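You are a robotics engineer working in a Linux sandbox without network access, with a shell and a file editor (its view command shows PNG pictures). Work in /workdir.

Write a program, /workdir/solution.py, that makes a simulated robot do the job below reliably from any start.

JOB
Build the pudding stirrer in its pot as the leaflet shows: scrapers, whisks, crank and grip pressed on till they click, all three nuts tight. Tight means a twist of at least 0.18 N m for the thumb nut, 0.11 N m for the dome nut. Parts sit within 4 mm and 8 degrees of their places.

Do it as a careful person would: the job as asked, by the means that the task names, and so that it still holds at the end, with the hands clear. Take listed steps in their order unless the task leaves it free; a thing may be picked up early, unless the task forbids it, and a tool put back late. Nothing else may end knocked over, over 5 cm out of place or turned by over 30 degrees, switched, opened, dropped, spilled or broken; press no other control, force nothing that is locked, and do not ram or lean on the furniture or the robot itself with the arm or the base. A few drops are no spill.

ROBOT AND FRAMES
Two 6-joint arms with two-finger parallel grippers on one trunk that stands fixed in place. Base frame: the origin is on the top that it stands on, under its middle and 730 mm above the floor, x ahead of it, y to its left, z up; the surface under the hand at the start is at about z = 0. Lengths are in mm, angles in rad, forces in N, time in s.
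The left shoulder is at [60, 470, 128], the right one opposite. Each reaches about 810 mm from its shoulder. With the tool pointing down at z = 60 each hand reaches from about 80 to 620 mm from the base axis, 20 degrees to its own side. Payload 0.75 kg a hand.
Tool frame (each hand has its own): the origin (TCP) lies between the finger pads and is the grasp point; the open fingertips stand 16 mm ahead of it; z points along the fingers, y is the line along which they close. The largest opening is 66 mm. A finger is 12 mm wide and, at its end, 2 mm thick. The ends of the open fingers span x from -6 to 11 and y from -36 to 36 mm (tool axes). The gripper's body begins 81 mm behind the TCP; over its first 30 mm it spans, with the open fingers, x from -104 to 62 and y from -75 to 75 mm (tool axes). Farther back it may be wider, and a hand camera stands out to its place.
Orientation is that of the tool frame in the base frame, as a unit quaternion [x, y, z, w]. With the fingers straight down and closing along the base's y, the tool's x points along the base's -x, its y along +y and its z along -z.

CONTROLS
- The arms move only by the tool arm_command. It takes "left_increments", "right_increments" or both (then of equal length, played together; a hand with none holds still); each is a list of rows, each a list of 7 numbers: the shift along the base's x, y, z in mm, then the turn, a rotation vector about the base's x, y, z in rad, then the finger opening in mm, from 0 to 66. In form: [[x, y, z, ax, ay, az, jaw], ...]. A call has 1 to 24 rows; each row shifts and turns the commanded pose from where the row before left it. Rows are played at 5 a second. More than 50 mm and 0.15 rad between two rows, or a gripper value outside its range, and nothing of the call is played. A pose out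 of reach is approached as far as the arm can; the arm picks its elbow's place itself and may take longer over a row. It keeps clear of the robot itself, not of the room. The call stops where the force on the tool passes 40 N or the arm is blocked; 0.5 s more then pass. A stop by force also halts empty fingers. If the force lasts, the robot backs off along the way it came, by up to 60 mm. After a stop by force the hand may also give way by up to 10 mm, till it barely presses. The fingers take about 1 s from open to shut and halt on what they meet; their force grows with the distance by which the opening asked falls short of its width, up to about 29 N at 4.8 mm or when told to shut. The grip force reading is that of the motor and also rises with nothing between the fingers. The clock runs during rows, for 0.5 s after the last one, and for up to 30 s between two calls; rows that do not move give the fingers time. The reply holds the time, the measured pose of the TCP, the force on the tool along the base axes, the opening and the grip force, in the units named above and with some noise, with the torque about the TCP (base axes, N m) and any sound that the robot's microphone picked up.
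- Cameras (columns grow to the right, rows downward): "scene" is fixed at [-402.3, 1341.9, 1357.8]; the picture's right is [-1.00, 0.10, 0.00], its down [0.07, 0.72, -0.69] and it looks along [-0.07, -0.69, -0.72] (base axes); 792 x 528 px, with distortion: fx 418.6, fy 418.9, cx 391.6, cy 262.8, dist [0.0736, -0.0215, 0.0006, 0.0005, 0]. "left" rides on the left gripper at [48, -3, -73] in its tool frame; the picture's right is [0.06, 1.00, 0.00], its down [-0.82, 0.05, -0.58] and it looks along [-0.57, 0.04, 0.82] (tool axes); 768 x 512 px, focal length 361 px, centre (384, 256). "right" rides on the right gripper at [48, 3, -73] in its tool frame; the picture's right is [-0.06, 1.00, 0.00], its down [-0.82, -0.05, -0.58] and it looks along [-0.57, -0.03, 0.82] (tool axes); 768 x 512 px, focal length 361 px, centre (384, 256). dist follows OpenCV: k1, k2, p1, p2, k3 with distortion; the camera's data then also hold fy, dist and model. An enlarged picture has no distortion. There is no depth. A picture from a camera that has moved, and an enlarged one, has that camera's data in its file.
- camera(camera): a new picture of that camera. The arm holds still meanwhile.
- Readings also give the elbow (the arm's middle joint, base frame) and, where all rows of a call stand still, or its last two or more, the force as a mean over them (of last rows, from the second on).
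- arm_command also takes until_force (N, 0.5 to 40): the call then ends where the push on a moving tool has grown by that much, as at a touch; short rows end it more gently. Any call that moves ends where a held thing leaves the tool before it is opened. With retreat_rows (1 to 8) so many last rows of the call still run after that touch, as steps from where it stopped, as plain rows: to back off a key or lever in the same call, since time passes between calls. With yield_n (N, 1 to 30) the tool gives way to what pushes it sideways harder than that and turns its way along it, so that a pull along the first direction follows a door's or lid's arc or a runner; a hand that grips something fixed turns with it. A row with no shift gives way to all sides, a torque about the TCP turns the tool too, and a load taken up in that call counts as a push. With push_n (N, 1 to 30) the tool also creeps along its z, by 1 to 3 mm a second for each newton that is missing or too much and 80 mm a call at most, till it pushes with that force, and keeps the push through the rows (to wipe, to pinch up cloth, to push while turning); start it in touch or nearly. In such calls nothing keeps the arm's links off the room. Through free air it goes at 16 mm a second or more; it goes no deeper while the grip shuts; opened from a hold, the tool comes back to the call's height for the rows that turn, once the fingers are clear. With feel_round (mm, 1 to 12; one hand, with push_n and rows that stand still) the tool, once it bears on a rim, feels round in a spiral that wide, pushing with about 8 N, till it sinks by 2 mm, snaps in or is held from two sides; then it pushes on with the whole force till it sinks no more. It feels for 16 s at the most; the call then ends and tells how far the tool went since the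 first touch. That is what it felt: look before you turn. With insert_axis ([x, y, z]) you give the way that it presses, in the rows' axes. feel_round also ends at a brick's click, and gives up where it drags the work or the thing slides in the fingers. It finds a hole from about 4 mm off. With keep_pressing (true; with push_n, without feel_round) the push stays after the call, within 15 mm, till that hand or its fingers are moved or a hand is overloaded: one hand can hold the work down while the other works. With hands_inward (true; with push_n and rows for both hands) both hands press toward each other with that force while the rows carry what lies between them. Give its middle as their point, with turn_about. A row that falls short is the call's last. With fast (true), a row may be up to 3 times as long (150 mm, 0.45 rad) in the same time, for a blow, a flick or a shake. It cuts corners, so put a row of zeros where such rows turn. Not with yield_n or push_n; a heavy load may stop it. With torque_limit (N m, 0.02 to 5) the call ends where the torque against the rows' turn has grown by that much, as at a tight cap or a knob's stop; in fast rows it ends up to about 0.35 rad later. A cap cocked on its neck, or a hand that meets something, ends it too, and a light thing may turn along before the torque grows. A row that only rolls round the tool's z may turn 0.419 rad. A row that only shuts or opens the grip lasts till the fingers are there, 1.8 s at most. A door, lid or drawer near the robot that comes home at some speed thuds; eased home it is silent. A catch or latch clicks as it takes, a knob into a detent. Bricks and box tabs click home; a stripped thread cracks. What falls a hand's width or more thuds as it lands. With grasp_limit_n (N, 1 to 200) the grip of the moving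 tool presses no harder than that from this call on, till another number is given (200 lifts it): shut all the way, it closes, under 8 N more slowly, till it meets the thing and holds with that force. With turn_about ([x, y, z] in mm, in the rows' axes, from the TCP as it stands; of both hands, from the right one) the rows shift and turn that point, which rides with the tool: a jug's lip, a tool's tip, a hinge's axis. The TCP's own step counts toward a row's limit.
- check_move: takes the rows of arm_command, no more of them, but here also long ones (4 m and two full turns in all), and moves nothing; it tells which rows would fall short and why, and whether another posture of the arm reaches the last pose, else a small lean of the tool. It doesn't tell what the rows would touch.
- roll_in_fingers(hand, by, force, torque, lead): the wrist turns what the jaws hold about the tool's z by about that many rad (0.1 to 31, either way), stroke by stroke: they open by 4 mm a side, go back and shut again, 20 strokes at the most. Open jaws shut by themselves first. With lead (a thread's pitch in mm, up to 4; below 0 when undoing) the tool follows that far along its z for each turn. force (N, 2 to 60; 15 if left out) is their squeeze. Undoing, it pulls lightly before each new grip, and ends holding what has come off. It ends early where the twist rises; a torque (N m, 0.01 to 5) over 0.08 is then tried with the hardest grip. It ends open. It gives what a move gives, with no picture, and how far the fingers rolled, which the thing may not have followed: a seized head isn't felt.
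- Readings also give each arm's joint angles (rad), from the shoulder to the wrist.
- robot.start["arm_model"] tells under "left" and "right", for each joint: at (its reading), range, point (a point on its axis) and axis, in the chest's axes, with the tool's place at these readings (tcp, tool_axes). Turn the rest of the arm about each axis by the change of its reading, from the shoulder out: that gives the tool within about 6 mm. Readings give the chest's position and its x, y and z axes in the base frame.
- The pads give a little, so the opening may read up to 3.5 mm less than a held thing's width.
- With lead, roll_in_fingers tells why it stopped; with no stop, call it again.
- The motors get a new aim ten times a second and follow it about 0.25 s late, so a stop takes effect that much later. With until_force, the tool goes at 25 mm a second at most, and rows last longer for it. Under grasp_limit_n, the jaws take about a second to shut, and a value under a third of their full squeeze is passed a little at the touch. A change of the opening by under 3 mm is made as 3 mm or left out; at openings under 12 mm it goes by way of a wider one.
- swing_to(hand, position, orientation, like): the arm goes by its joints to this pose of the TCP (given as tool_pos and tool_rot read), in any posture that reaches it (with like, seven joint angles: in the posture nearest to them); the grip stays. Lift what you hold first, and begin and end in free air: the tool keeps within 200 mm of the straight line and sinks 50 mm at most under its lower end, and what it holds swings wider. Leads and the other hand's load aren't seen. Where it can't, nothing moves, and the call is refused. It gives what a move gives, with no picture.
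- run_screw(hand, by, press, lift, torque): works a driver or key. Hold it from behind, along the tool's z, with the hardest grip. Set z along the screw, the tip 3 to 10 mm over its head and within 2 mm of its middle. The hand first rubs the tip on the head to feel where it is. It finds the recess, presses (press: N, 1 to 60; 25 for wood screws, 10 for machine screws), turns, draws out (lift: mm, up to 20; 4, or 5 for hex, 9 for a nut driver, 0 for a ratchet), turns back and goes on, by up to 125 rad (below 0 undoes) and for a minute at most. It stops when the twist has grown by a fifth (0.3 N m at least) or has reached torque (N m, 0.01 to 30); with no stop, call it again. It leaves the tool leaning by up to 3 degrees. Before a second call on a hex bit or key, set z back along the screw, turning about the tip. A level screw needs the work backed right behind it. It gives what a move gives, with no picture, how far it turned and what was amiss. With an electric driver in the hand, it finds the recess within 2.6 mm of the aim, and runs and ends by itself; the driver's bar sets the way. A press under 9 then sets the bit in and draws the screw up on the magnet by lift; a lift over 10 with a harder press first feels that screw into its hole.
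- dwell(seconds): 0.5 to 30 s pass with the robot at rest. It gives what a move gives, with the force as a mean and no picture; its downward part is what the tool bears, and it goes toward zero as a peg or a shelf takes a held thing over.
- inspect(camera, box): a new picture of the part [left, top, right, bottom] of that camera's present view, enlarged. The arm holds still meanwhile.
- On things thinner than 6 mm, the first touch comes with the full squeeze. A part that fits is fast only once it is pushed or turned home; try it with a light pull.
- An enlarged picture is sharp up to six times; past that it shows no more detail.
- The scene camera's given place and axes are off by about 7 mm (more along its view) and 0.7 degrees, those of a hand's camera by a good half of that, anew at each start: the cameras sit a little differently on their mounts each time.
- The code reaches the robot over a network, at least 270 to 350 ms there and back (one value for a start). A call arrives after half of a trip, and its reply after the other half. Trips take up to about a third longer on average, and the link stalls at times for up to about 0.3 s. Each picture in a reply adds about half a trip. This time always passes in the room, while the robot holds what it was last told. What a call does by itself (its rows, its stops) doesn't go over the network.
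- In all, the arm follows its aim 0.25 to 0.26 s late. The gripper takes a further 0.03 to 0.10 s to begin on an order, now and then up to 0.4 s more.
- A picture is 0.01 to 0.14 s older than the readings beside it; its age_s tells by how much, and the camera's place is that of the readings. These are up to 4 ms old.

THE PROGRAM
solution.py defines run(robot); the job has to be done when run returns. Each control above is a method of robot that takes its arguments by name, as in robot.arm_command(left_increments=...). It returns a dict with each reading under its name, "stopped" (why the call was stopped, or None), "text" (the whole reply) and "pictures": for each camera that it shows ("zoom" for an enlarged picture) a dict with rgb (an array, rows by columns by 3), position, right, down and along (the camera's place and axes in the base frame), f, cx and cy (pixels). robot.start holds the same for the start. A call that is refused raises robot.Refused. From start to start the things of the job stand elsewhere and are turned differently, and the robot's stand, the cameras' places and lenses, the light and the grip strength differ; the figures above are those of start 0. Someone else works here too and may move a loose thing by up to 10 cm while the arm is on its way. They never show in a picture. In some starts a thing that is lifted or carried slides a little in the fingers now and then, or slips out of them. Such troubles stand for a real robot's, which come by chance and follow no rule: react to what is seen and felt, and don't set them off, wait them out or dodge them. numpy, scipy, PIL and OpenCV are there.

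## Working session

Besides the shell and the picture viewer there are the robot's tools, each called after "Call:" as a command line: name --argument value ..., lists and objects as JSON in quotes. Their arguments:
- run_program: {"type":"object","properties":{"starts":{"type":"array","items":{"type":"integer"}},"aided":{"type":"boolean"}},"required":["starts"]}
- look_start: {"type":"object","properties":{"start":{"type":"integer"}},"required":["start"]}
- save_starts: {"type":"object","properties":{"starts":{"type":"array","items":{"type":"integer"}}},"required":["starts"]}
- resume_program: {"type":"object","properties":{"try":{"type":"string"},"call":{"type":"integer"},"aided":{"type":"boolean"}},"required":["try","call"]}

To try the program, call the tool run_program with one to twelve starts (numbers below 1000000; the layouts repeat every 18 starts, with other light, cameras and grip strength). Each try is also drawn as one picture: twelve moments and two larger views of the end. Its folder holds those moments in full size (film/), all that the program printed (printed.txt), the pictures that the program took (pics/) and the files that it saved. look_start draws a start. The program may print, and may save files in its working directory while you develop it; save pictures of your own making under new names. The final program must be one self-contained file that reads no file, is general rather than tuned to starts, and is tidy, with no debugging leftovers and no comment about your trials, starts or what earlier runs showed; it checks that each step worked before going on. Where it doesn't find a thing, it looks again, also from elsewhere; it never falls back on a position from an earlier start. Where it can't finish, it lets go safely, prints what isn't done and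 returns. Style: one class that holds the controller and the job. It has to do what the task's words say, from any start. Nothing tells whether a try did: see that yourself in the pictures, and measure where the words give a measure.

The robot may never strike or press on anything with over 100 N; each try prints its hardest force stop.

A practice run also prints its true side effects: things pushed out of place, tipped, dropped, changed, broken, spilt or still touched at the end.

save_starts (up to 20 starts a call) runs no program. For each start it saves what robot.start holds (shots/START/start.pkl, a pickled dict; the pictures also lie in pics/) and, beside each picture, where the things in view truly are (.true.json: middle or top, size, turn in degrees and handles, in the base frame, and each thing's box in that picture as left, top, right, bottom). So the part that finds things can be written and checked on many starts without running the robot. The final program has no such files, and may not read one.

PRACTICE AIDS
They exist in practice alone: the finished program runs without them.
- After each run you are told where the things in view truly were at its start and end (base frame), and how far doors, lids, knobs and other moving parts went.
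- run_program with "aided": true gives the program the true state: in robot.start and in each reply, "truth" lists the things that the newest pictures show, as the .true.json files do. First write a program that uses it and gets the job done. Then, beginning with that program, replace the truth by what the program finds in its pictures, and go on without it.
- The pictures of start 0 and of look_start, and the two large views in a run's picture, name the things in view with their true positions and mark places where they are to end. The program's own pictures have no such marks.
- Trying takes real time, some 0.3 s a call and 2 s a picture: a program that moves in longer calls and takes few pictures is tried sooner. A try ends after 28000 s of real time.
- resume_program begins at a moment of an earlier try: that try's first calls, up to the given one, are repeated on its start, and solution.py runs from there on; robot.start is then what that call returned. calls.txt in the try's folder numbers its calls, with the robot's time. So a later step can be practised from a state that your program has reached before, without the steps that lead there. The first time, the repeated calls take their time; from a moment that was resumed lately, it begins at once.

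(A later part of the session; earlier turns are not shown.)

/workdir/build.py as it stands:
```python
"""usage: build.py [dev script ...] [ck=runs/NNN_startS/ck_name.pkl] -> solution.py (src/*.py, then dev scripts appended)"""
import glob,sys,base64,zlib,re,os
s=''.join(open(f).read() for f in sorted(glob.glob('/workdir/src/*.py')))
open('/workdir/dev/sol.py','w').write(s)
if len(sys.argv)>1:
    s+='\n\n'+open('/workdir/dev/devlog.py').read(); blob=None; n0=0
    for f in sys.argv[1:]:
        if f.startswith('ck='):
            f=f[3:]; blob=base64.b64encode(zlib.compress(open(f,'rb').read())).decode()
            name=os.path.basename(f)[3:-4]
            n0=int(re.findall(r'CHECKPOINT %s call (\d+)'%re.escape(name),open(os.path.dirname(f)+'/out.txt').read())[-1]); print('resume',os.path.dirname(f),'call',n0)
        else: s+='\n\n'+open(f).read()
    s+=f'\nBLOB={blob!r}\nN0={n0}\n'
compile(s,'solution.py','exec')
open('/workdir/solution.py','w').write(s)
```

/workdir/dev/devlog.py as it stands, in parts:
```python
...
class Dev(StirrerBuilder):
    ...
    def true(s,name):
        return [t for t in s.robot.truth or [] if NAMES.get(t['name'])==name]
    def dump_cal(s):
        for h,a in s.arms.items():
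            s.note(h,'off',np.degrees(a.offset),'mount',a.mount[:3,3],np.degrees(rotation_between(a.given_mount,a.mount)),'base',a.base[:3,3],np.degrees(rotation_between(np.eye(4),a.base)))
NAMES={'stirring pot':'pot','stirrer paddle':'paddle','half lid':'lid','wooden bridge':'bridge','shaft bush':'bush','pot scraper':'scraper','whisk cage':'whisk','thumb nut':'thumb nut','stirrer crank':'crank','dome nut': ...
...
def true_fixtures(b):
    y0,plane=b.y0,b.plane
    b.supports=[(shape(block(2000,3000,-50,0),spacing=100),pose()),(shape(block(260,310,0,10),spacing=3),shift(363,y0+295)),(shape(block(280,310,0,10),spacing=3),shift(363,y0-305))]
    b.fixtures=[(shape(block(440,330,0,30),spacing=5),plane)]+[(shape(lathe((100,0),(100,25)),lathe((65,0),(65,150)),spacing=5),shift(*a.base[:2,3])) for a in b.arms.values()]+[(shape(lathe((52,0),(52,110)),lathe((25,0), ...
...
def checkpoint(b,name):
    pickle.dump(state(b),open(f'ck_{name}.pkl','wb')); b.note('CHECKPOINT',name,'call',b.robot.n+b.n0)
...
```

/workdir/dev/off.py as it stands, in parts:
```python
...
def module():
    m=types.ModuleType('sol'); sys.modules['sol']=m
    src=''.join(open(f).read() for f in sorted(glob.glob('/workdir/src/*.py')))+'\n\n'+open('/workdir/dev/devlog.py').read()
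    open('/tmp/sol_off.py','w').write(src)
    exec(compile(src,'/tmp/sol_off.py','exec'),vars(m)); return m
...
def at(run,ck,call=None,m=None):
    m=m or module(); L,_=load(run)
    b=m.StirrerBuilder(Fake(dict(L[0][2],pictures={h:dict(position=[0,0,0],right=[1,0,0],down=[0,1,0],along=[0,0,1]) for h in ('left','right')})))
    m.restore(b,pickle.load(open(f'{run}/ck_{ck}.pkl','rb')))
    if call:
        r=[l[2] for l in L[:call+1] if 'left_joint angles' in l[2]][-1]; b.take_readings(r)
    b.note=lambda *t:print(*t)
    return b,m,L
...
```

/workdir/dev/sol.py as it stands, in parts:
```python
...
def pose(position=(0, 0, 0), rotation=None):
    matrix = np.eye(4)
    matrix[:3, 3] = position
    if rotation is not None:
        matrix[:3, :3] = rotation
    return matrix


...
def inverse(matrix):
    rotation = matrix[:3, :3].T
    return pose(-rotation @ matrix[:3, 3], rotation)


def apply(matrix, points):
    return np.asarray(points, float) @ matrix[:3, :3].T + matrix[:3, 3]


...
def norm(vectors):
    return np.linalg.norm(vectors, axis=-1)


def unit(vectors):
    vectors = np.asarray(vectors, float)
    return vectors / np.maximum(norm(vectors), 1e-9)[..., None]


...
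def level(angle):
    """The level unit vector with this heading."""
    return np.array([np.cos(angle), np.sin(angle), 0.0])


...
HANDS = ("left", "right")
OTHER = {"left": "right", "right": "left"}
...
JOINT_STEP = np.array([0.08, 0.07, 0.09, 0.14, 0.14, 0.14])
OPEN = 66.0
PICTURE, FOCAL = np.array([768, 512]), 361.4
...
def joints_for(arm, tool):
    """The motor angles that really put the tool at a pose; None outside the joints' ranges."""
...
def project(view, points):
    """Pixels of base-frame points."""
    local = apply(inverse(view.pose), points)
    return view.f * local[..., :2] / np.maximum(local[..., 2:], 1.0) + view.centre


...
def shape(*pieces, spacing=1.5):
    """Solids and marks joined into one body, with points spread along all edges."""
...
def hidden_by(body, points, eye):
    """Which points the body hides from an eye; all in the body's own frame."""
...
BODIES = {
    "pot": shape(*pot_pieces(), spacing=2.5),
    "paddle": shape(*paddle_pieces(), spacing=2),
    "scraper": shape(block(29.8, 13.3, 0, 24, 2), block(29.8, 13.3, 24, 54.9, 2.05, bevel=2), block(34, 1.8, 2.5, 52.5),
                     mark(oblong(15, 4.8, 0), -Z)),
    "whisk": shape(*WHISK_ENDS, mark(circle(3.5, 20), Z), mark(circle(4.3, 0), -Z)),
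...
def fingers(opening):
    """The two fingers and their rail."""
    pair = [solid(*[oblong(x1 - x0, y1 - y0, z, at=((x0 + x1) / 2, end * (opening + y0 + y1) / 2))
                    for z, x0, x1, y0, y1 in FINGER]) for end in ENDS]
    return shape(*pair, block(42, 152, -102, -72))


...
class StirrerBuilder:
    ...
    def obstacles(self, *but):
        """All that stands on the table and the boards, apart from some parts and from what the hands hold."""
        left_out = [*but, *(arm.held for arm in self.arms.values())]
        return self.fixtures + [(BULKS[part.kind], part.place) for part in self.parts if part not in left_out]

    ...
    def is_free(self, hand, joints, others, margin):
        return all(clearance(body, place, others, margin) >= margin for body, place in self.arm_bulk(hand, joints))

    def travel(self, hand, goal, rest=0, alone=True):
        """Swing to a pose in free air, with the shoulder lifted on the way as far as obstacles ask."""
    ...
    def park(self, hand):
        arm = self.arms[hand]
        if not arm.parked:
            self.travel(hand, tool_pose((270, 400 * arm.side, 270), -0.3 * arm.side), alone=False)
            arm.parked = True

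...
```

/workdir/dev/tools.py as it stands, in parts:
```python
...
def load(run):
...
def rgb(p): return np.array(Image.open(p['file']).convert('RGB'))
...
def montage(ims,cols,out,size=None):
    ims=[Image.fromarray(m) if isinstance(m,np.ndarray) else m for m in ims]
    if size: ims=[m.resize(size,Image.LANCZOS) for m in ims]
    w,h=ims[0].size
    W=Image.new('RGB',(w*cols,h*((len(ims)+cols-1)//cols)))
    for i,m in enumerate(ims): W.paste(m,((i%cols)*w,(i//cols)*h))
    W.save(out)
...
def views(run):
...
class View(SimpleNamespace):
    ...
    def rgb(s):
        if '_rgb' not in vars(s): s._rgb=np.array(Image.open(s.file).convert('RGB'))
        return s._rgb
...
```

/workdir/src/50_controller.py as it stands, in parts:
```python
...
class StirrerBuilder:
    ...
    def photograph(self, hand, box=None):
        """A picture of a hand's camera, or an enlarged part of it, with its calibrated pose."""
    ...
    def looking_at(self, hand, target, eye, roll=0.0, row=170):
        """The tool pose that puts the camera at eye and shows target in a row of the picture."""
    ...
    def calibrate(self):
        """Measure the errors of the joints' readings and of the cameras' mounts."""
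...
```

```bash
cd /workdir && cat src/70_assembly.py; ls runs/035_start0 runs/035_start0/pics | head -60
```

```text
    # ------------------------------------------------------------ putting parts on

    def way_down(self, hand):
        """Straight down, in the axes in which the robot takes its orders."""
        arm = self.arms[hand]
        motion = np.linalg.solve(jacobian(arm.side, arm.joints + arm.offset), np.r_[-Z @ arm.base[:3, :3], 0, 0, 0])
        return unit(jacobian(arm.side, arm.joints)[:3] @ motion)

    def feel_home(self, hand, seat, force):
        """Feel round for the hole, then push; tells how far over its seat the part is then."""
        self.order(hand, [np.zeros(6)] * 6, push_n=force, feel_round=3.0, insert_axis=self.way_down(hand).tolist())
        return self.gap(hand, seat)

    def push(self, hand):
        """Bear straight down on what the hand touches, harder and harder till it clicks, and ease off again."""
        arm, count = self.arms[hand], 0
        bend = -jacobian(arm.side, arm.joints + arm.offset)[2] / JOINT_STIFFNESS
        row = 2.5 * jacobian(arm.side, arm.joints) @ bend
        while not self.clicked and arm.force[2] < 31 and count < 24:
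            self.order(hand, [row] * 2)
            count += 2
        self.order(hand, [-2 * row] * (count // 2))

    def hover(self, hand, job, seat):
        """Carry the held part to just over where it meets its seat, and measure it there."""
        arm = self.arms[hand]
        sizes, above = KINDS[arm.held.kind], seat @ shift(z=KINDS[arm.held.kind].entry + 4)
        self.arrive(hand, job.guide, shift(z=sizes.clear) @ seat @ inverse(arm.hold))
        self.measure_held(hand)
        if sizes.clear > sizes.entry + 20:
            self.move(hand, shift(z=12) @ above @ inverse(arm.hold), step=8)
        for _ in range(3):
            self.settle(hand, above @ inverse(arm.hold), arm.hold[:3, 3], across=0.6, tries=8)
            if self.measure_held(hand) < 0.8:
                break

    def slide_on(self, hand, job, seat, loose=2.5):
        """Let the held part down onto its seat; where it catches, feel for the way in."""
        self.hover(hand, job, seat)
        self.slide_down(hand, seat, loose)

    def slide_down(self, hand, seat, loose):
        if self.lower(hand, seat) > loose and self.feel_home(hand, seat, 8) > loose + 1:
            raise Trouble(f"the {self.arms[hand].held.kind} does not go down onto its seat")

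    def clip_on(self, hand, job, seat):
        """Push the held part onto its peg, where it should click."""
        arm = self.arms[hand]
        entered = KINDS[arm.held.kind].entry - 8
        self.hover(hand, job, seat)
        if self.lower(hand, seat) > entered:
            self.feel_home(hand, seat, 25)
        if not self.clicked:
            if self.gap(hand, seat) > entered or norm((self.tool(hand) @ arm.hold - seat)[:2, 3]) > 5:
                raise Trouble(f"the {arm.held.kind} has missed its peg")
            self.push(hand)

    def thread_on(self, hand, job, seat):
        """Set the held nut on the start of its thread."""
        self.slide_on(hand, job, seat, KINDS[self.arms[hand].held.kind].entry - 2.5)

    def centre_shaft(self, hand, job, seat):
        """Put the held bush over the shaft where that stands, and draw it to the hole in the bridge."""
        over_shaft = shift(*(apply(self.the("paddle").place, (0, 0, 120)) - seat[:3, 3])[:2]) @ seat
        self.hover(hand, job, over_shaft)
        self.slide_down(hand, shift(z=22) @ over_shaft, 2.5)
        self.settle(hand, shift(z=15) @ seat @ inverse(self.arms[hand].hold), tries=2)
        self.slide_down(hand, seat, 2.5)

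    def sits_right(self, part, seat, loose):
        """Whether a part is on a seat, or at most so far over it, by the poses last measured."""
        off = inverse(seat) @ part.place
        twist = abs(heading(off[:3, 0])) if KINDS[part.kind].symmetry else 0.0
        return (norm(off[:2, 3]) < 3.6 and -3 < off[2, 3] < loose and twist < 0.12
                and angle_between(off[:3, 2], Z) < (0.07 if loose < 4 else 0.2))

    def put_on(self, part, job):
        """Fetch a part, put it on a seat and see that it sits there."""
        self.locate(job.guide)
        hand, seat = self.fetch(part, job)
        self.clicked = False
        job.method(hand, job, job.base.place @ seat)
        self.let_go(hand)
        if self.clicked:
            part.place = job.base.place @ seat
        else:
            self.locate(part)
            if not self.sits_right(part, job.base.place @ seat, job.loose):
                self.locate(job.guide)
            if not self.sits_right(part, job.base.place @ seat, job.loose):
                raise Trouble(f"the {part.kind} does not sit right")
        part.base = job.base
        self.put(part, part.place)

    def press_home(self, part):
        """Press a part down with the fingertips till it clicks."""
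        self.locate(part)
        height, opening = (HUB, 15.0) if part.kind == "crank" else (BODIES[part.kind].high[2], 2.0)
        top = apply(part.place, (0, 0, height))
        hand, tool = self.easiest_of([tool_pose(top, yaw, lean) @ pose(-TIP) for yaw in YAWS for lean in (0, 0.15)],
                                     opening, self.obstacles(part))
        self.park(OTHER[hand])
        self.arms[hand].jaw = opening
        self.arrive(hand, part, tool @ shift(z=-45))
        self.move(hand, shift(z=16) @ tool, step=12)
        self.settle(hand, shift(z=4) @ tool, TIP, across=0.7, tries=8)
        self.move(hand, shift(z=-3) @ tool, step=2, until_force=6)
        self.push(hand)
        self.let_go(hand, 0)
        if not self.clicked:
            raise Trouble(f"the {part.kind} has not clicked")

    # ------------------------------------------------------------ nuts

    def twist(self, hand):
        """The torque that the wrist turns a nut on with, its own friction included."""
        return -self.arms[hand].axis @ self.reply[hand + "_ft_torque"]

    def roll(self, hand, angle, step=0.14, sink=0.0, **options):
        """Turn the wrist alone, clockwise from above, while the hand sinks; tells whether nothing stopped it."""
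        count = int(abs(angle) / step) + 1
        row = np.r_[sink * self.way_down(hand), angle * self.arms[hand].axis] / count
        return self.order(hand, [row] * count, **options)

    def wind(self, hand, wound):
        """Turn the free wrist to an angle. A wobble on the way shows how far the commanded axis was mistaken."""
        arm = self.arms[hand]
        angle = arm.side * arm.joints[5] - wound
        for part in [angle / 2] * 2 if abs(angle) > 4 else [angle]:
            before, rolled = read_tool(arm, arm.joints)[:3, 2], turn(part * arm.axis)[:3, :3]
            self.roll(hand, part, 0.35, fast=True)
            if abs(part) > 1.5:
                wobble = read_tool(arm, arm.joints)[:3, 2] - before
                arm.axis = unit(arm.axis + rolled @ np.linalg.lstsq(rolled - np.eye(3), wobble, rcond=0.1)[0])

    def regrip(self, hand, nut, wound, aside=0.0):
        """Open the fingers round a nut, wind the wrist back, see where the nut is and take it."""
        arm, body = self.arms[hand], BODIES[nut.kind]
        self.set_jaw(hand, KINDS[nut.kind].width + 14)
        if (self.tool(hand) - nut.place)[2, 3] < TIP[2] + 2:
            self.move(hand, shift(z=4) @ self.tool(hand))
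        self.wind(hand, wound)
        view = self.close_up(hand, body, nut.place)
        place, score = fit_shape(body, pose(nut.place[:3, 3]), [view], self.neighbours(nut), 3.0, THREADED)
        if score < LIKELY:
            raise Trouble(f"the {nut.kind} is not where it should be")
        self.put(nut, place)
        tool = self.tool(hand)
        upright = swing(tool[:3, 2], -Z) @ pose(rotation=tool[:3, :3])
        goal = pose(place[:3, 3]) @ upright @ shift(-aside, 0, -NUT_DEPTH)
        if norm((goal - tool)[:3, 3]) > 1.8 or norm(rotation_between(tool, goal)) > 0.025:
            self.settle(hand, goal, PAD, 0.8, 0.8, 4)
            self.slacken(hand)
        self.set_jaw(hand, 0.0)
        if abs(arm.width + PAD_GIVE - KINDS[nut.kind].width) > 4:
            raise Trouble(f"the fingers have not got hold of the {nut.kind}")

    def pull_tight(self, hand, nut, torque):
        """Turn a nut on in small steps; tells whether it has taken this torque beyond the wrist's friction."""
        self.regrip(hand, nut, 2.0, 4.0)
        twists = []
        while len(twists) < 30 and np.median(twists[-3:] or [0]) < torque + 0.13:
            self.roll(hand, 0.03)
            twists.append(self.twist(hand))
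        self.roll(hand, -0.1)
        return np.sort(twists)[-3] > torque + 0.08

    def tighten(self, nut, seat, torque, hands=HANDS):
        """Run a nut down its thread, stroke by stroke, and pull it tight."""
        hand = min(hands, key=lambda each: norm((nut.place - self.arms[each].base)[:2, 3]))
        arm = self.arms[hand]
        tool = tool_pose(nut.place[:3, 3] + NUT_DEPTH * Z, heading((nut.place - arm.base)[:3, 3]))
        arm.jaw = KINDS[nut.kind].width + 14
        self.travel(hand, shift(z=40) @ tool, alone=False)
        self.move(hand, shift(z=25) @ tool, step=12)
        self.slacken(hand)
        self.wind(hand, -2.7)
        for _ in range(24):
            self.regrip(hand, nut, 2.7)
            gap = (nut.place - nut.base.place @ seat)[2, 3]
            stopped = not self.roll(hand, 5.4, 0.14 if gap > 2.5 else 0.06, 0.9, torque_limit=0.1)
            if gap < 2.5 and (stopped or gap < 0) and self.pull_tight(hand, nut, torque):
                return self.let_go(hand, 14)
        raise Trouble(f"the {nut.kind} does not get tight")

    def tighten_thumb_nut(self, nut):
        self.locate(nut.base)
        self.locate(nut)
        for hand in HANDS:
            if norm((nut.place - self.arms[hand].base)[:2, 3]) > norm((nut.place - self.arms[OTHER[hand]].base)[:2, 3]):
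                self.park(hand)
        self.tighten(nut, shift(z=RIM + 12), 0.18)

    def tighten_dome_nut(self, nut):
        """The shaft would turn with the nut, so one hand holds the crank's pin meanwhile."""
        crank, options = nut.base, []
        self.locate(crank)
        self.locate(nut)
        pin, over_nut = apply(crank.place, (CRANK_PIN, 0, 25)), tool_pose(nut.place[:3, 3] + (NUT_DEPTH - 7) * Z, 0)
        for hand, yaw, lean in product(HANDS, YAWS, (1.0, 1.2, 1.4)):
            tool = tool_pose(pin, yaw, lean) @ pose(-PAD)
            turning = tool_pose(over_nut[:3, 3], heading((over_nut - self.arms[OTHER[hand]].base)[:3, 3]))
            options.append((self.effort(hand, tool, tool @ shift(z=-45))
                            + self.effort(OTHER[hand], turning, shift(z=40) @ turning), hand, tool))
        best = self.easiest(options, 26, self.obstacles(crank) + self.supports + [(ROLLING_HAND, over_nut)])
        if best is None:
            raise Trouble("no hand can hold the crank")
        _, hand, tool = best
        self.park(OTHER[hand])
        self.arms[hand].jaw = 26
        self.arrive(hand, crank, tool @ shift(z=-45))
        self.close_in(hand, tool)
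        if not 4 < self.arms[hand].width < 10:
            raise Trouble("the fingers have not got hold of the crank's pin")
        self.tighten(nut, shift(z=HUB), 0.11, [OTHER[hand]])
        self.let_go(hand, 18)
        self.park(hand)

    def square_crank(self, pot, crank, grip):
        """Turn the crank by its grip till it lies along the bridge."""
        for _ in range(6):
            self.locate(pot)
            self.locate(crank)
            error = wrap(heading(pot.place[:3, 0]) - heading(crank.place[:3, 0]))
            if abs(error) < 0.06:
                return
            error = np.clip(error + 0.03 * np.sign(error), -0.7, 0.7)
            hand, tool = self.easiest_of([grip.place @ grasp for pitch in PITCHES[:3] for grasp in holds("grip", "top", pitch)],
                                         45, self.obstacles(grip, crank))
            arc = [about(crank.place[:3, 3], turn(share * error * Z)) for share in np.arange(1, 7) / 6]
            self.park(OTHER[hand])
            self.arms[hand].jaw = 45
            self.arrive(hand, crank, tool @ shift(z=-45))
            self.close_in(hand, tool)
            self.move(hand, *[motion @ tool for motion in arc], step=4, rest=2)
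            self.let_go(hand, 16)
            self.put(crank, arc[-1] @ crank.place)
        raise Trouble("the crank does not lie along the bridge")
runs/035_start0:
calls.txt
ck_cal.pkl
film
film.png
log.pkl
out.txt
pics
printed.txt
solution.py
views.pkl

runs/035_start0/pics:
000_left.json
000_left.png
000_right.json
000_right.png
000_scene.json
000_scene.png
004_left.json
004_left.png
006_left.json
006_left.png
009_left.json
009_left.png
011_left.json
011_left.png
014_left.json
014_left.png
017_left.json
017_left.png
019_left.json
019_left.png
022_left.json
022_left.png
024_left.json
024_left.png
027_left.json
027_left.png
030_left.json
030_left.png
033_left.json
033_left.png
035_left.json
035_left.png
038_left.json
038_left.png
043_right.json
043_right.png
045_right.json
045_right.png
049_right.json
049_right.png
052_right.json
052_right.png
054_right.json
054_right.png
057_right.json
057_right.png
059_right.json
```

```bash
cd /workdir && cat runs/035_start0/out.txt | cut -c1-170; cat > /tmp/a.py <<'E'
import sys; sys.path.insert(0,'/workdir/dev')
from tools import *
V=[v for v in views(sys.argv[1]) if v.tag=='full']
montage([v.rgb for v in V],3,'/workdir/pics/sv.png',(576,384))
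V=[v for v in views(sys.argv[1]) if v.tag=='zoom']
montage([v.rgb for v in V],3,'/workdir/pics/svz.png',(576,384))
print(V[0].rgb.shape,V[0].f)
E
python3 /tmp/a.py runs/035_start0
```

```text
[56 120s] calibrated on 103 pairs of pictures to 0.33 px
[56 120s] left off [ 0.74 -0.05 -0.27 -1.97  1.04  0.99] mount [ 50.73  -6.37 -73.85] [-0.09 -0.08  0.03] base [ 60.17 467.99 127.55] [ 0.19 -0.01 -0.  ]
[56 120s] right off [ 0.21  0.02 -0.27 -1.49  1.86  2.08] mount [ 46.64   1.54 -69.9 ] [ 0.02 -0.14  0.07] base [  60.23 -467.99  128.45] [-0.15  0.01  0.  ]
[56 120s] CHECKPOINT cal call 56
[56 120s] left [400.  20.   0.] cost 0.26 slope 60 yaw 315 [310.52 118.49 287.02]
[56 120s] left [400. 240.   0.] cost 0.04 slope 70 yaw 330 [332.99 286.04 305.74]
[56 120s] left [400. 460.   0.] cost 0.03 slope 70 yaw 0 [318.95 466.37 305.74]
[56 120s] left [190. 440.   0.] cost 0.67 slope 80 yaw 270 [196.37 466.73 315.17]
[56 120s] left [190. 220.   0.] cost 0.03 slope 70 yaw 300 [154.99 293.38 305.74]
[56 120s] left [200.  20.   0.] cost 0.06 slope 70 yaw 285 [185.18  99.94 305.74]
[75 155s] right [400. -20.   0.] cost 0.26 slope 60 yaw 45 [ 303.59 -118.59  289.83]
[75 155s] right [ 400. -240.    0.] cost 0.04 slope 70 yaw 30 [ 326.76 -284.07  309.37]
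[75 155s] right [ 400. -460.    0.] cost 0.03 slope 70 yaw 0 [ 314.54 -461.54  309.37]
[75 155s] right [ 190. -440.    0.] cost 0.68 slope 70 yaw 315 [ 128.48 -380.66  309.37]
[75 155s] right [ 190. -220.    0.] cost 0.03 slope 70 yaw 60 [ 148.61 -294.78  309.37]
[75 155s] right [200. -20.   0.] cost 0.06 slope 70 yaw 75 [ 179.37 -102.95  309.37]
(512, 768, 3) 602.7
```

View /workdir/pics/sv.png

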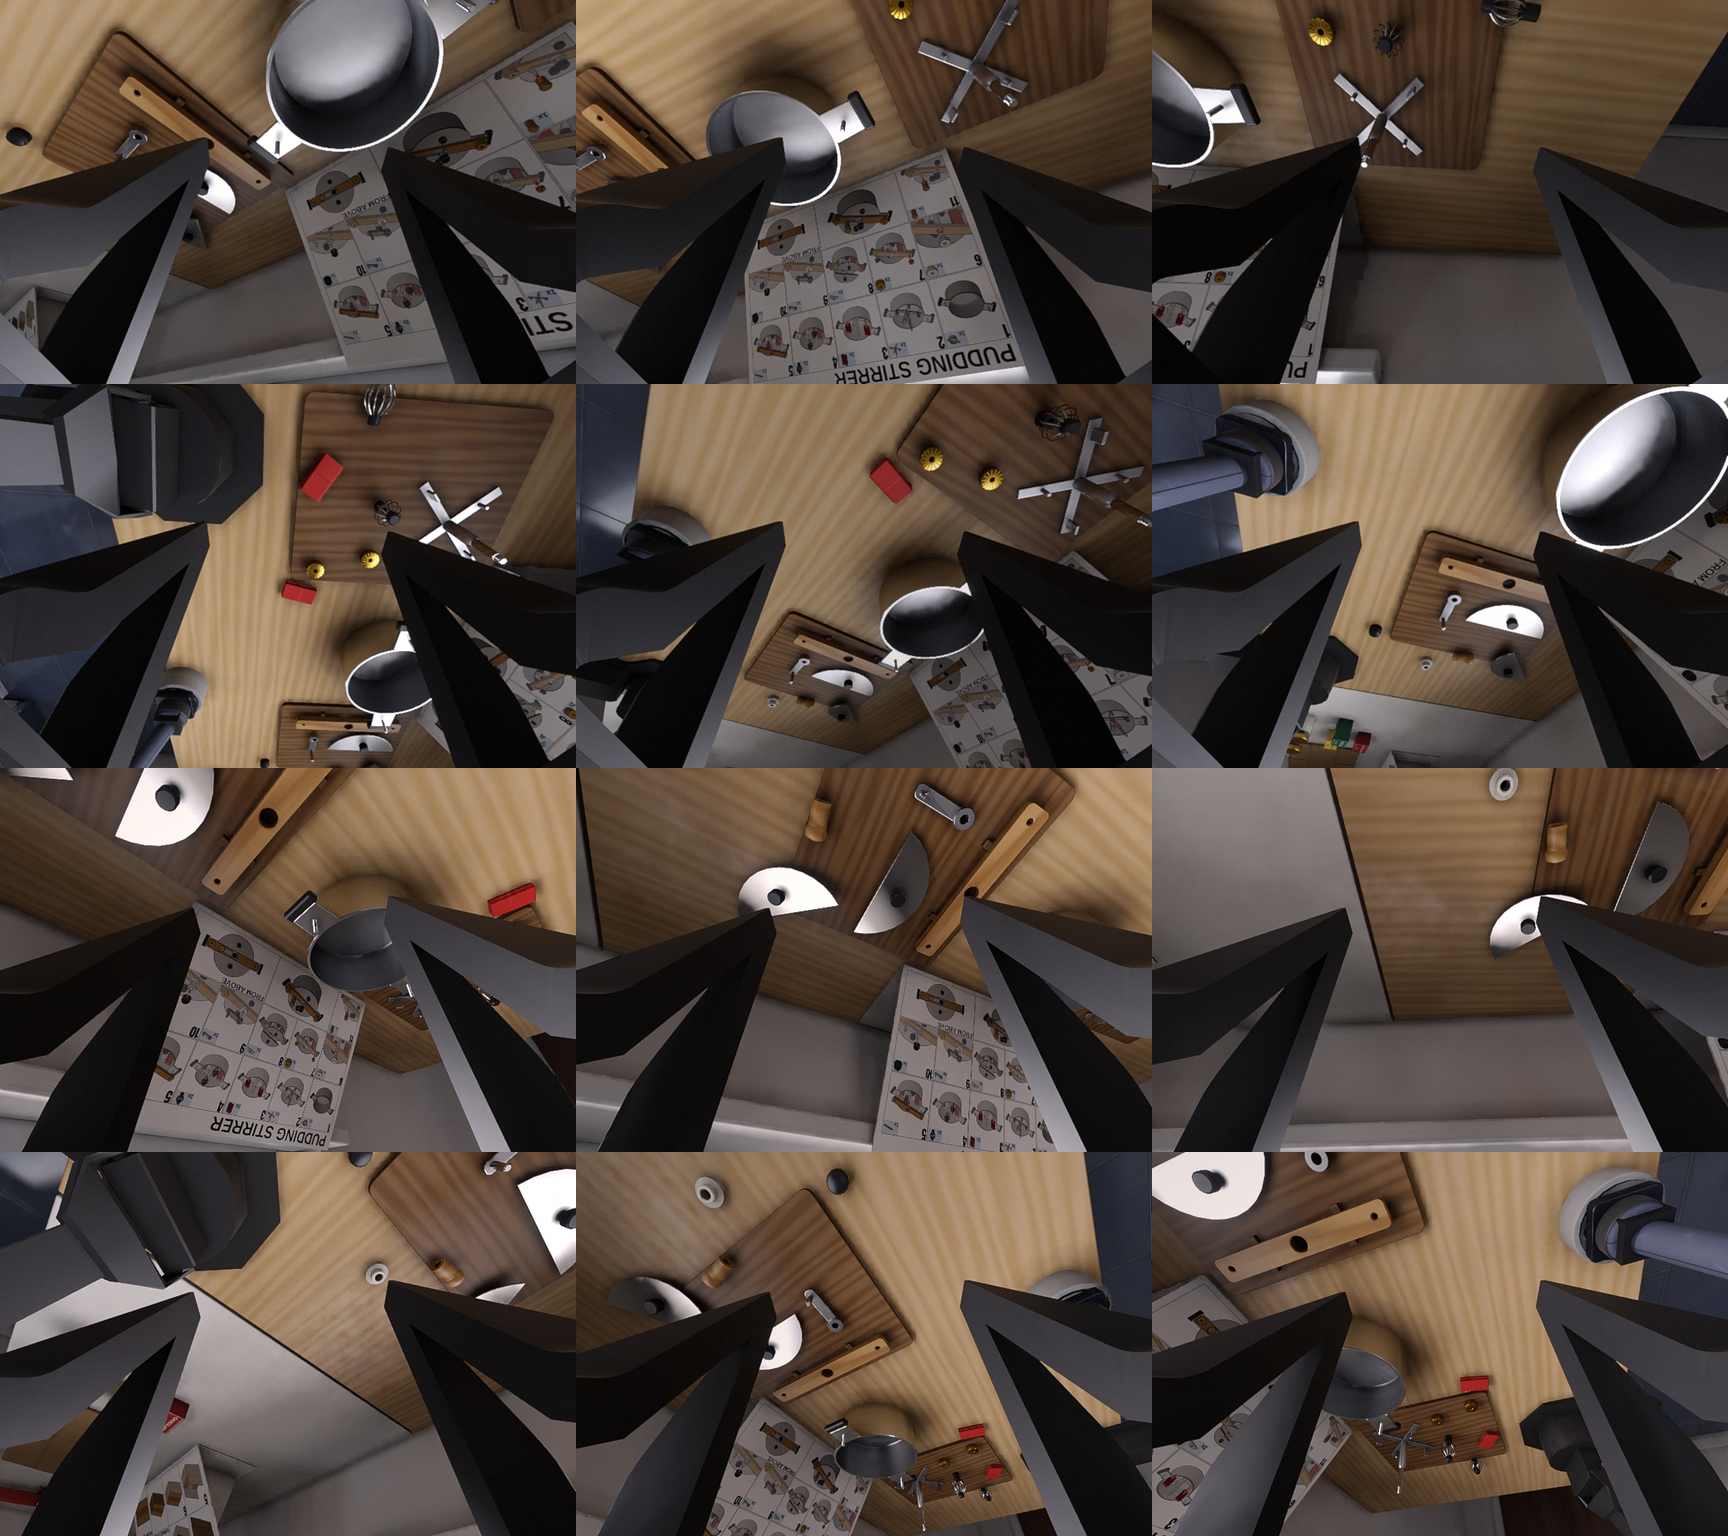

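View /workdir/pics/svz.png

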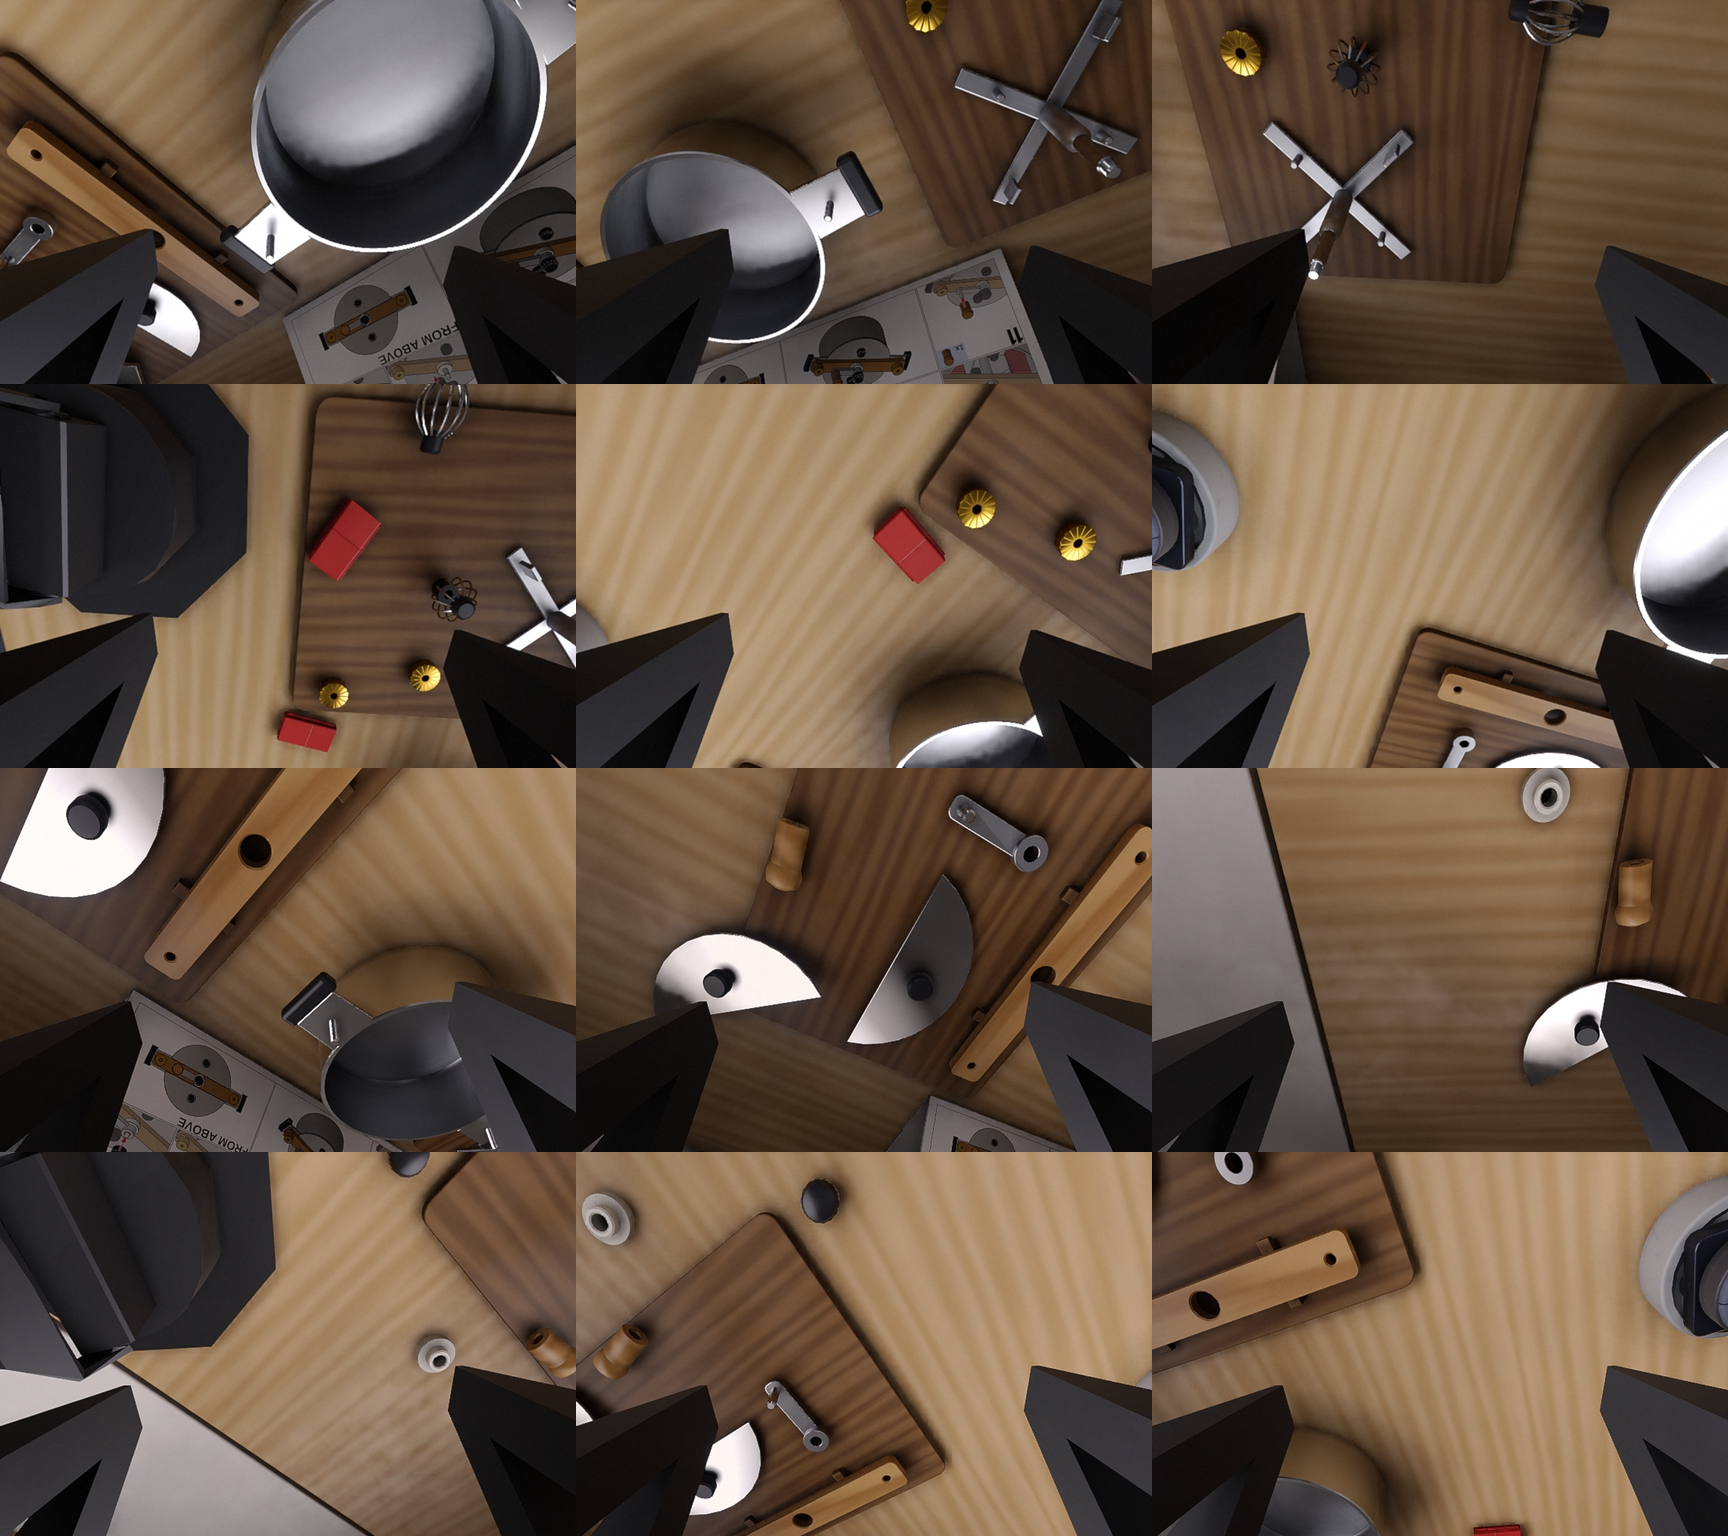

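```bash
cd /workdir && cat > dev/per.py <<'E'
"""offline helpers for perception"""
from off import *
def survey_data(m,run,tag='full'):
    b,_,L=at(run,'cal',m=m)
    V=[v for v in views(run) if v.tag==tag]
    for v in V: v.fingers=[(m.fingers(w),T) for w,T in v.grips]
    things=list(L[0][2]['truth'])
    for l in L:
        for t in l[2].get('truth') or []:
            if not any(u['name']==t['name'] and m.norm(np.subtract(u['centre'],t['centre']))<5 for u in things): things.append(t)
    return b,V,things
E
cat > /tmp/a.py <<'E'
import sys; sys.path.insert(0,'/workdir/dev')
from per import *
m=module()
import collections
D=collections.defaultdict(list)
for s in range(18):
    T=json.load(open(f'/workdir/shots/{s}/pics/000_scene.true.json'))['things']
    for t in T:
        if t['name'] in m.NAMES: D[m.NAMES[t['name']]].append((int(t['tilt']),int(t['centre'][2])))
for k,v in D.items(): print(k,sorted(collections.Counter(v).items()))
b,V,things=survey_data(m,'runs/035_start0')
print(len(things),set(t['name'] for t in things))
g=np.stack(np.meshgrid(np.arange(40,720,20.),np.arange(-700,701,25.),indexing='ij'),-1); P=np.c_[g.reshape(-1,2),np.full(g[...,0].size,10.)]
N=0
for v in V:
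    px=m.project(v,P); eye=v.pose[:3,3]; d=m.unit(eye-P)
    ok=((px>10)&(px<(758,502))).all(1)&(d[:,2]>np.sin(np.radians(48)))
    for body,T in v.fingers: ok&=~m.hidden_by(body,m.apply(m.inverse(T),P),m.apply(m.inverse(T),eye))
    N=N+ok
for x,r in zip(g[:,0,0],N.reshape(g.shape[:2])): print('%3d'%x,''.join(map(str,r)))
E
python3 /tmp/a.py
```

```text
pot [((0, 52), 18)]
paddle [((0, 71), 18)]
lid [((0, 22), 31), ((5, 19), 1), ((5, 20), 1), ((7, 23), 1), ((12, 21), 1), ((14, 19), 1)]
bridge [((0, 24), 18)]
bush [((0, 11), 10), ((0, 21), 5), ((90, 15), 1), ((180, 11), 2)]
scraper [((73, 14), 1), ((79, 13), 1), ((80, 12), 1), ((80, 13), 1), ((90, 7), 16), ((90, 13), 1), ((90, 17), 13), ((100, 12), 1), ((105, 14), 1)]
whisk [((0, 41), 14), ((90, 16), 1), ((90, 17), 8), ((90, 27), 9), ((93, 17), 2), ((112, 18), 1)]
thumb nut [((0, 7), 9), ((0, 17), 24), ((29, 13), 1)]
crank [((0, 27), 18)]
dome nut [((0, 10), 10), ((0, 20), 4), ((31, 15), 2), ((180, 10), 2)]
grip [((86, 12), 10), ((86, 22), 4), ((86, 23), 3), ((109, 18), 1)]
18 {'stirrer crank', 'half lid', 'stirrer paddle', 'thumb nut', 'bridge board', 'stirrer leaflet', 'paddle board', 'wooden bridge', 'stirring pot', 'whisk cage', 'wooden grip', 'shaft bush', 'pot scraper', 'dome nut'}
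 40 011111111110000000011111122222231111211000011111110000000
 60 001111111111000000111111122222221111222000011111110000000
 80 000111111111000000111111022222221111222211111111110000000
100 000011111111100001111111012222221222222211111111110000000
120 000001111111110011111122332222222222222221111111110000000
140 000011111111110011111222333322223223222221111111110000000
160 000111111111111111111222433323334223222222111111110000000
180 001111111111111211111223443343344323222222111111110000000
200 001111111111112211111124445444544423222222211111110000000
220 001111111111112221111124555545555422222222211111110000000
240 000111111111122222111125555464555522222222221111110000000
260 000111111111122222211235555666555543222222221111110000000
280 000011111111222222222245555666655543322222222111110000000
300 111122222222322222332235555666565532333222222122221111111
320 111112222223333344444345565565566543444443333322221111111
340 111111222223324444444445655565556444444444333322221111111
360 111111122233234444344544455445555444344443343332221111111
380 111111112334333444334443444423554344333333344332221111111
400 111111111243333443332533453323343335322333344443221111111
420 111111112233333342224433343323333334422233344444322111111
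440 111111222222333332234333344323333333432233344333332111111
460 100012222222222211234333334323333333433222233333333211111
480 000012222222222211223333332222233333333211233333333211000
500 000011222222222212222222221121122222222221233333333111000
520 000011122222222222222222221101122222222221222333332111000
540 000111112222221211222222211000012222222111222222211111000
560 000011111222211211111221000000000111111111112222111110000
580 000000011122110011111100000000000001111111011221111000000
600 000000000000000011110000000000000000011111000000000000000
620 000000000000000000000000000000000000000000000000000000000
640 000000000000000000000000000000000000000000000000000000000
660 000000000000000000000000000000000000000000000000000000000
680 000000000000000000000000000000000000000000000000000000000
700 000000000000000000000000000000000000000000000000000000000
```

```bash
cd /workdir && cat > src/35_finding.py <<'E'
# ---------------------------------------------------------------- finding shapes in overviews

CELL, LAYER = 2.5, 5.0


def shown(view, points, screens=()):
    """Which points a picture shows from steeply above, past the fingers and other screening bodies."""
    eye, pixels = view.pose[:3, 3], project(view, points)
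    seen = ((pixels > 8) & (pixels < PICTURE - 8)).all(1) & (unit(eye - points)[:, 2] > 0.72)
    for body, place in (*view.fingers, *screens):
        back = inverse(place)
        seen[seen] = ~hidden_by(body, apply(back, points[seen]), apply(back, eye))
    return seen


E
cat > src/62_finding.py <<'E'

    # ------------------------------------------------------------ finding parts

    def spots(self):
        """Points spread over all of the table that the hands reach."""
        points = np.array(list(product(range(60, 661, 20), range(-640, 641, 20), [12.0])))
        reach = np.min([norm((points - arm.base[:3, 3])[:, :2]) for arm in self.arms.values()], axis=0)
        return points[(reach > 110) & (reach < 680)]

    def overviews(self, spots, seed):
        """Pictures from high up, enough of them to show each of some spots three times."""
        random, options, chosen, views = np.random.default_rng(seed), [], [], []
        screens = self.fixtures + [(BODIES[part.kind], part.place) for part in self.parts if part.kind == "pot"]
        while len(options) < 500:
            hand, target, yaw = random.choice(HANDS), random.choice(spots), random.uniform(-np.pi, np.pi)
            eye = target + random.uniform(300, 430) * unit(Z - random.uniform(0.05, 0.6) * level(yaw))
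            tool = self.looking_at(hand, target, eye, row=115)
            joints = joints_for(self.arms[hand], tool)
            if joints is not None and tool[0, 3] > 110 and tool[2, 3] > 215 and abs(joints[5]) < 1.8:
                view = SimpleNamespace(pose=tool @ self.arms[hand].mount, f=FOCAL, centre=PICTURE / 2,
                                       fingers=[(fingers(OPEN), tool)])
                options.append(SimpleNamespace(hand=str(hand), tool=tool, joints=joints, seen=shown(view, spots, screens)))
        wanted = np.ones(len(spots))
        while options and len(chosen) < 26:
            best = max(options, key=lambda each: each.seen @ wanted)
            if best.seen @ wanted < 0.012 * len(spots):
                break
            options = [each for each in options if each is not best]
            if self.is_free(best.hand, best.joints, self.obstacles(), 40.0):
                chosen.append(best)
                options = [each for each in options if norm((each.tool - best.tool)[:3, 3]) > 45]
                wanted[best.seen] *= 0.4 * (wanted[best.seen] > 0.2)
        for hand, arm in self.arms.items():
            stops = [each for each in chosen if each.hand == hand]
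            while stops:
                best = min(stops, key=lambda each: np.abs((each.joints - arm.joints) / JOINT_STEP).max())
                stops = [each for each in stops if each is not best]
                self.park(OTHER[hand])
                arm.jaw = arm.jaw if arm.held else OPEN
                self.travel(hand, best.tool, rest=2)
                views.append(self.photograph(hand))
        return views
E
cat > /tmp/a.py <<'E'
import sys,time; sys.path.insert(0,'/workdir/dev')
from per import *
m=module()
b,V,things=survey_data(m,'runs/035_start0')
b.travel=lambda h,t,rest=0,alone=True:(setattr(b.arms[h],'joints',m.joints_for(b.arms[h],t)))
b.park=lambda h:None
b.photograph=lambda h:m.SimpleNamespace(hand=h,pose=b.tool(h)@b.arms[h].mount,f=m.FOCAL,centre=m.PICTURE/2,fingers=[(m.fingers(66),b.tool(h))])
t=time.time(); V=b.overviews(b.spots(),0); print(len(V),time.time()-t,[v.hand[0] for v in V])
g=np.stack(np.meshgrid(np.arange(40,720,20.),np.arange(-700,701,25.),indexing='ij'),-1); P=np.c_[g.reshape(-1,2),np.full(g[...,0].size,10.)]
N=sum(m.shown(v,P,b.fixtures)*1 for v in V)
for x,r in zip(g[:,0,0],N.reshape(g.shape[:2])): print('%3d'%x,''.join(map(str,np.minimum(r,9))))
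S=b.spots(); S=S[m.norm(S[:,:2]-(300,300))<130]
t=time.time(); V=b.overviews(S,0); print(len(V),time.time()-t,[v.hand[0] for v in V])
E
python3 /tmp/a.py
```

```text
15 0.9971010684967041 ['l', 'l', 'l', 'l', 'l', 'l', 'l', 'r', 'r', 'r', 'r', 'r', 'r', 'r', 'r']
 40 111111000000001111111222221000011333333211100000000010000
 60 111111000000001112212222222000233333333322200000000022110
 80 111122000000001122222234444333333333333322200000000222211
100 011122000000011222223344443333333433333322210000000222221
120 001222100000012223333344544333333433333322220000001222221
140 001333300000023333333445444433333443333323333000003333221
160 001333322222223333333444444433333433233333333322354333332
180 002233332224222333333344444443334333334433333344554333333
200 002333332244422233332444444454443333333344333333444333333
220 012333333344432223333345555543333333333344334445554333332
240 122233334444442222333455544433234333333344444445555444421
260 122223344434443222244444444333234333333444544455555444322
280 112222444444444322334554444333354433334445554455555443222
300 111223344444444333222555443333355443334455554555554233321
320 111233454444444422223455543333355553344555543555553323332
340 111234455554344333222445444333355555335555545444443322322
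360 112225555555544443322444444333244444233345545444443333222
380 122345555555544554332444453322334554443335565444443333322
400 224445555555555555445344433332335544444445675544443333333
420 334444555545565555445444432333345454444455554444444434332
440 334444555545666555545544433333234554444445555444444433343
460 333444555433666655545554433333224433333445555444444433332
480 333444554334666655554444222222245433333455555544444433322
500 233344454344666665554443222221144333334454455543444433322
520 123344443344466655554433322221134333334544455443344433222
540 022334332333466555555333300000001222344444444433344432222
560 012233323333456555553333300000000000000000334433334432222
580 001222323334446555543333300000000000000000334333333432222
600 001122133333345544423333210000000000000000334333332332221
620 000111223343343433433333110000000000000000334333322232211
640 000011222223343322333322110000000000000001332332222221000
660 000001122211223222232222100000000000000002222222211110000
680 000000122111112222232222000000000000000001211111111111000
700 000000012111110112222210000000000000000001111111111111000
3 0.493929386138916 ['l', 'l', 'l']
```

```bash
cd /workdir && cat > dev/surv.py <<'E'
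def run(robot):
    b=Dev(robot); b.plane=b.calibrate(); b.dump_cal(); b.y0=b.plane[1,3]; true_fixtures(b); b.supports=b.supports[:1]
    b.step=0; checkpoint(b,'cal'); b.robot.tag='full'
    b.overviews(b.spots(),0)
E
python3 build.py dev/surv.py
```

```text
(no output)
```

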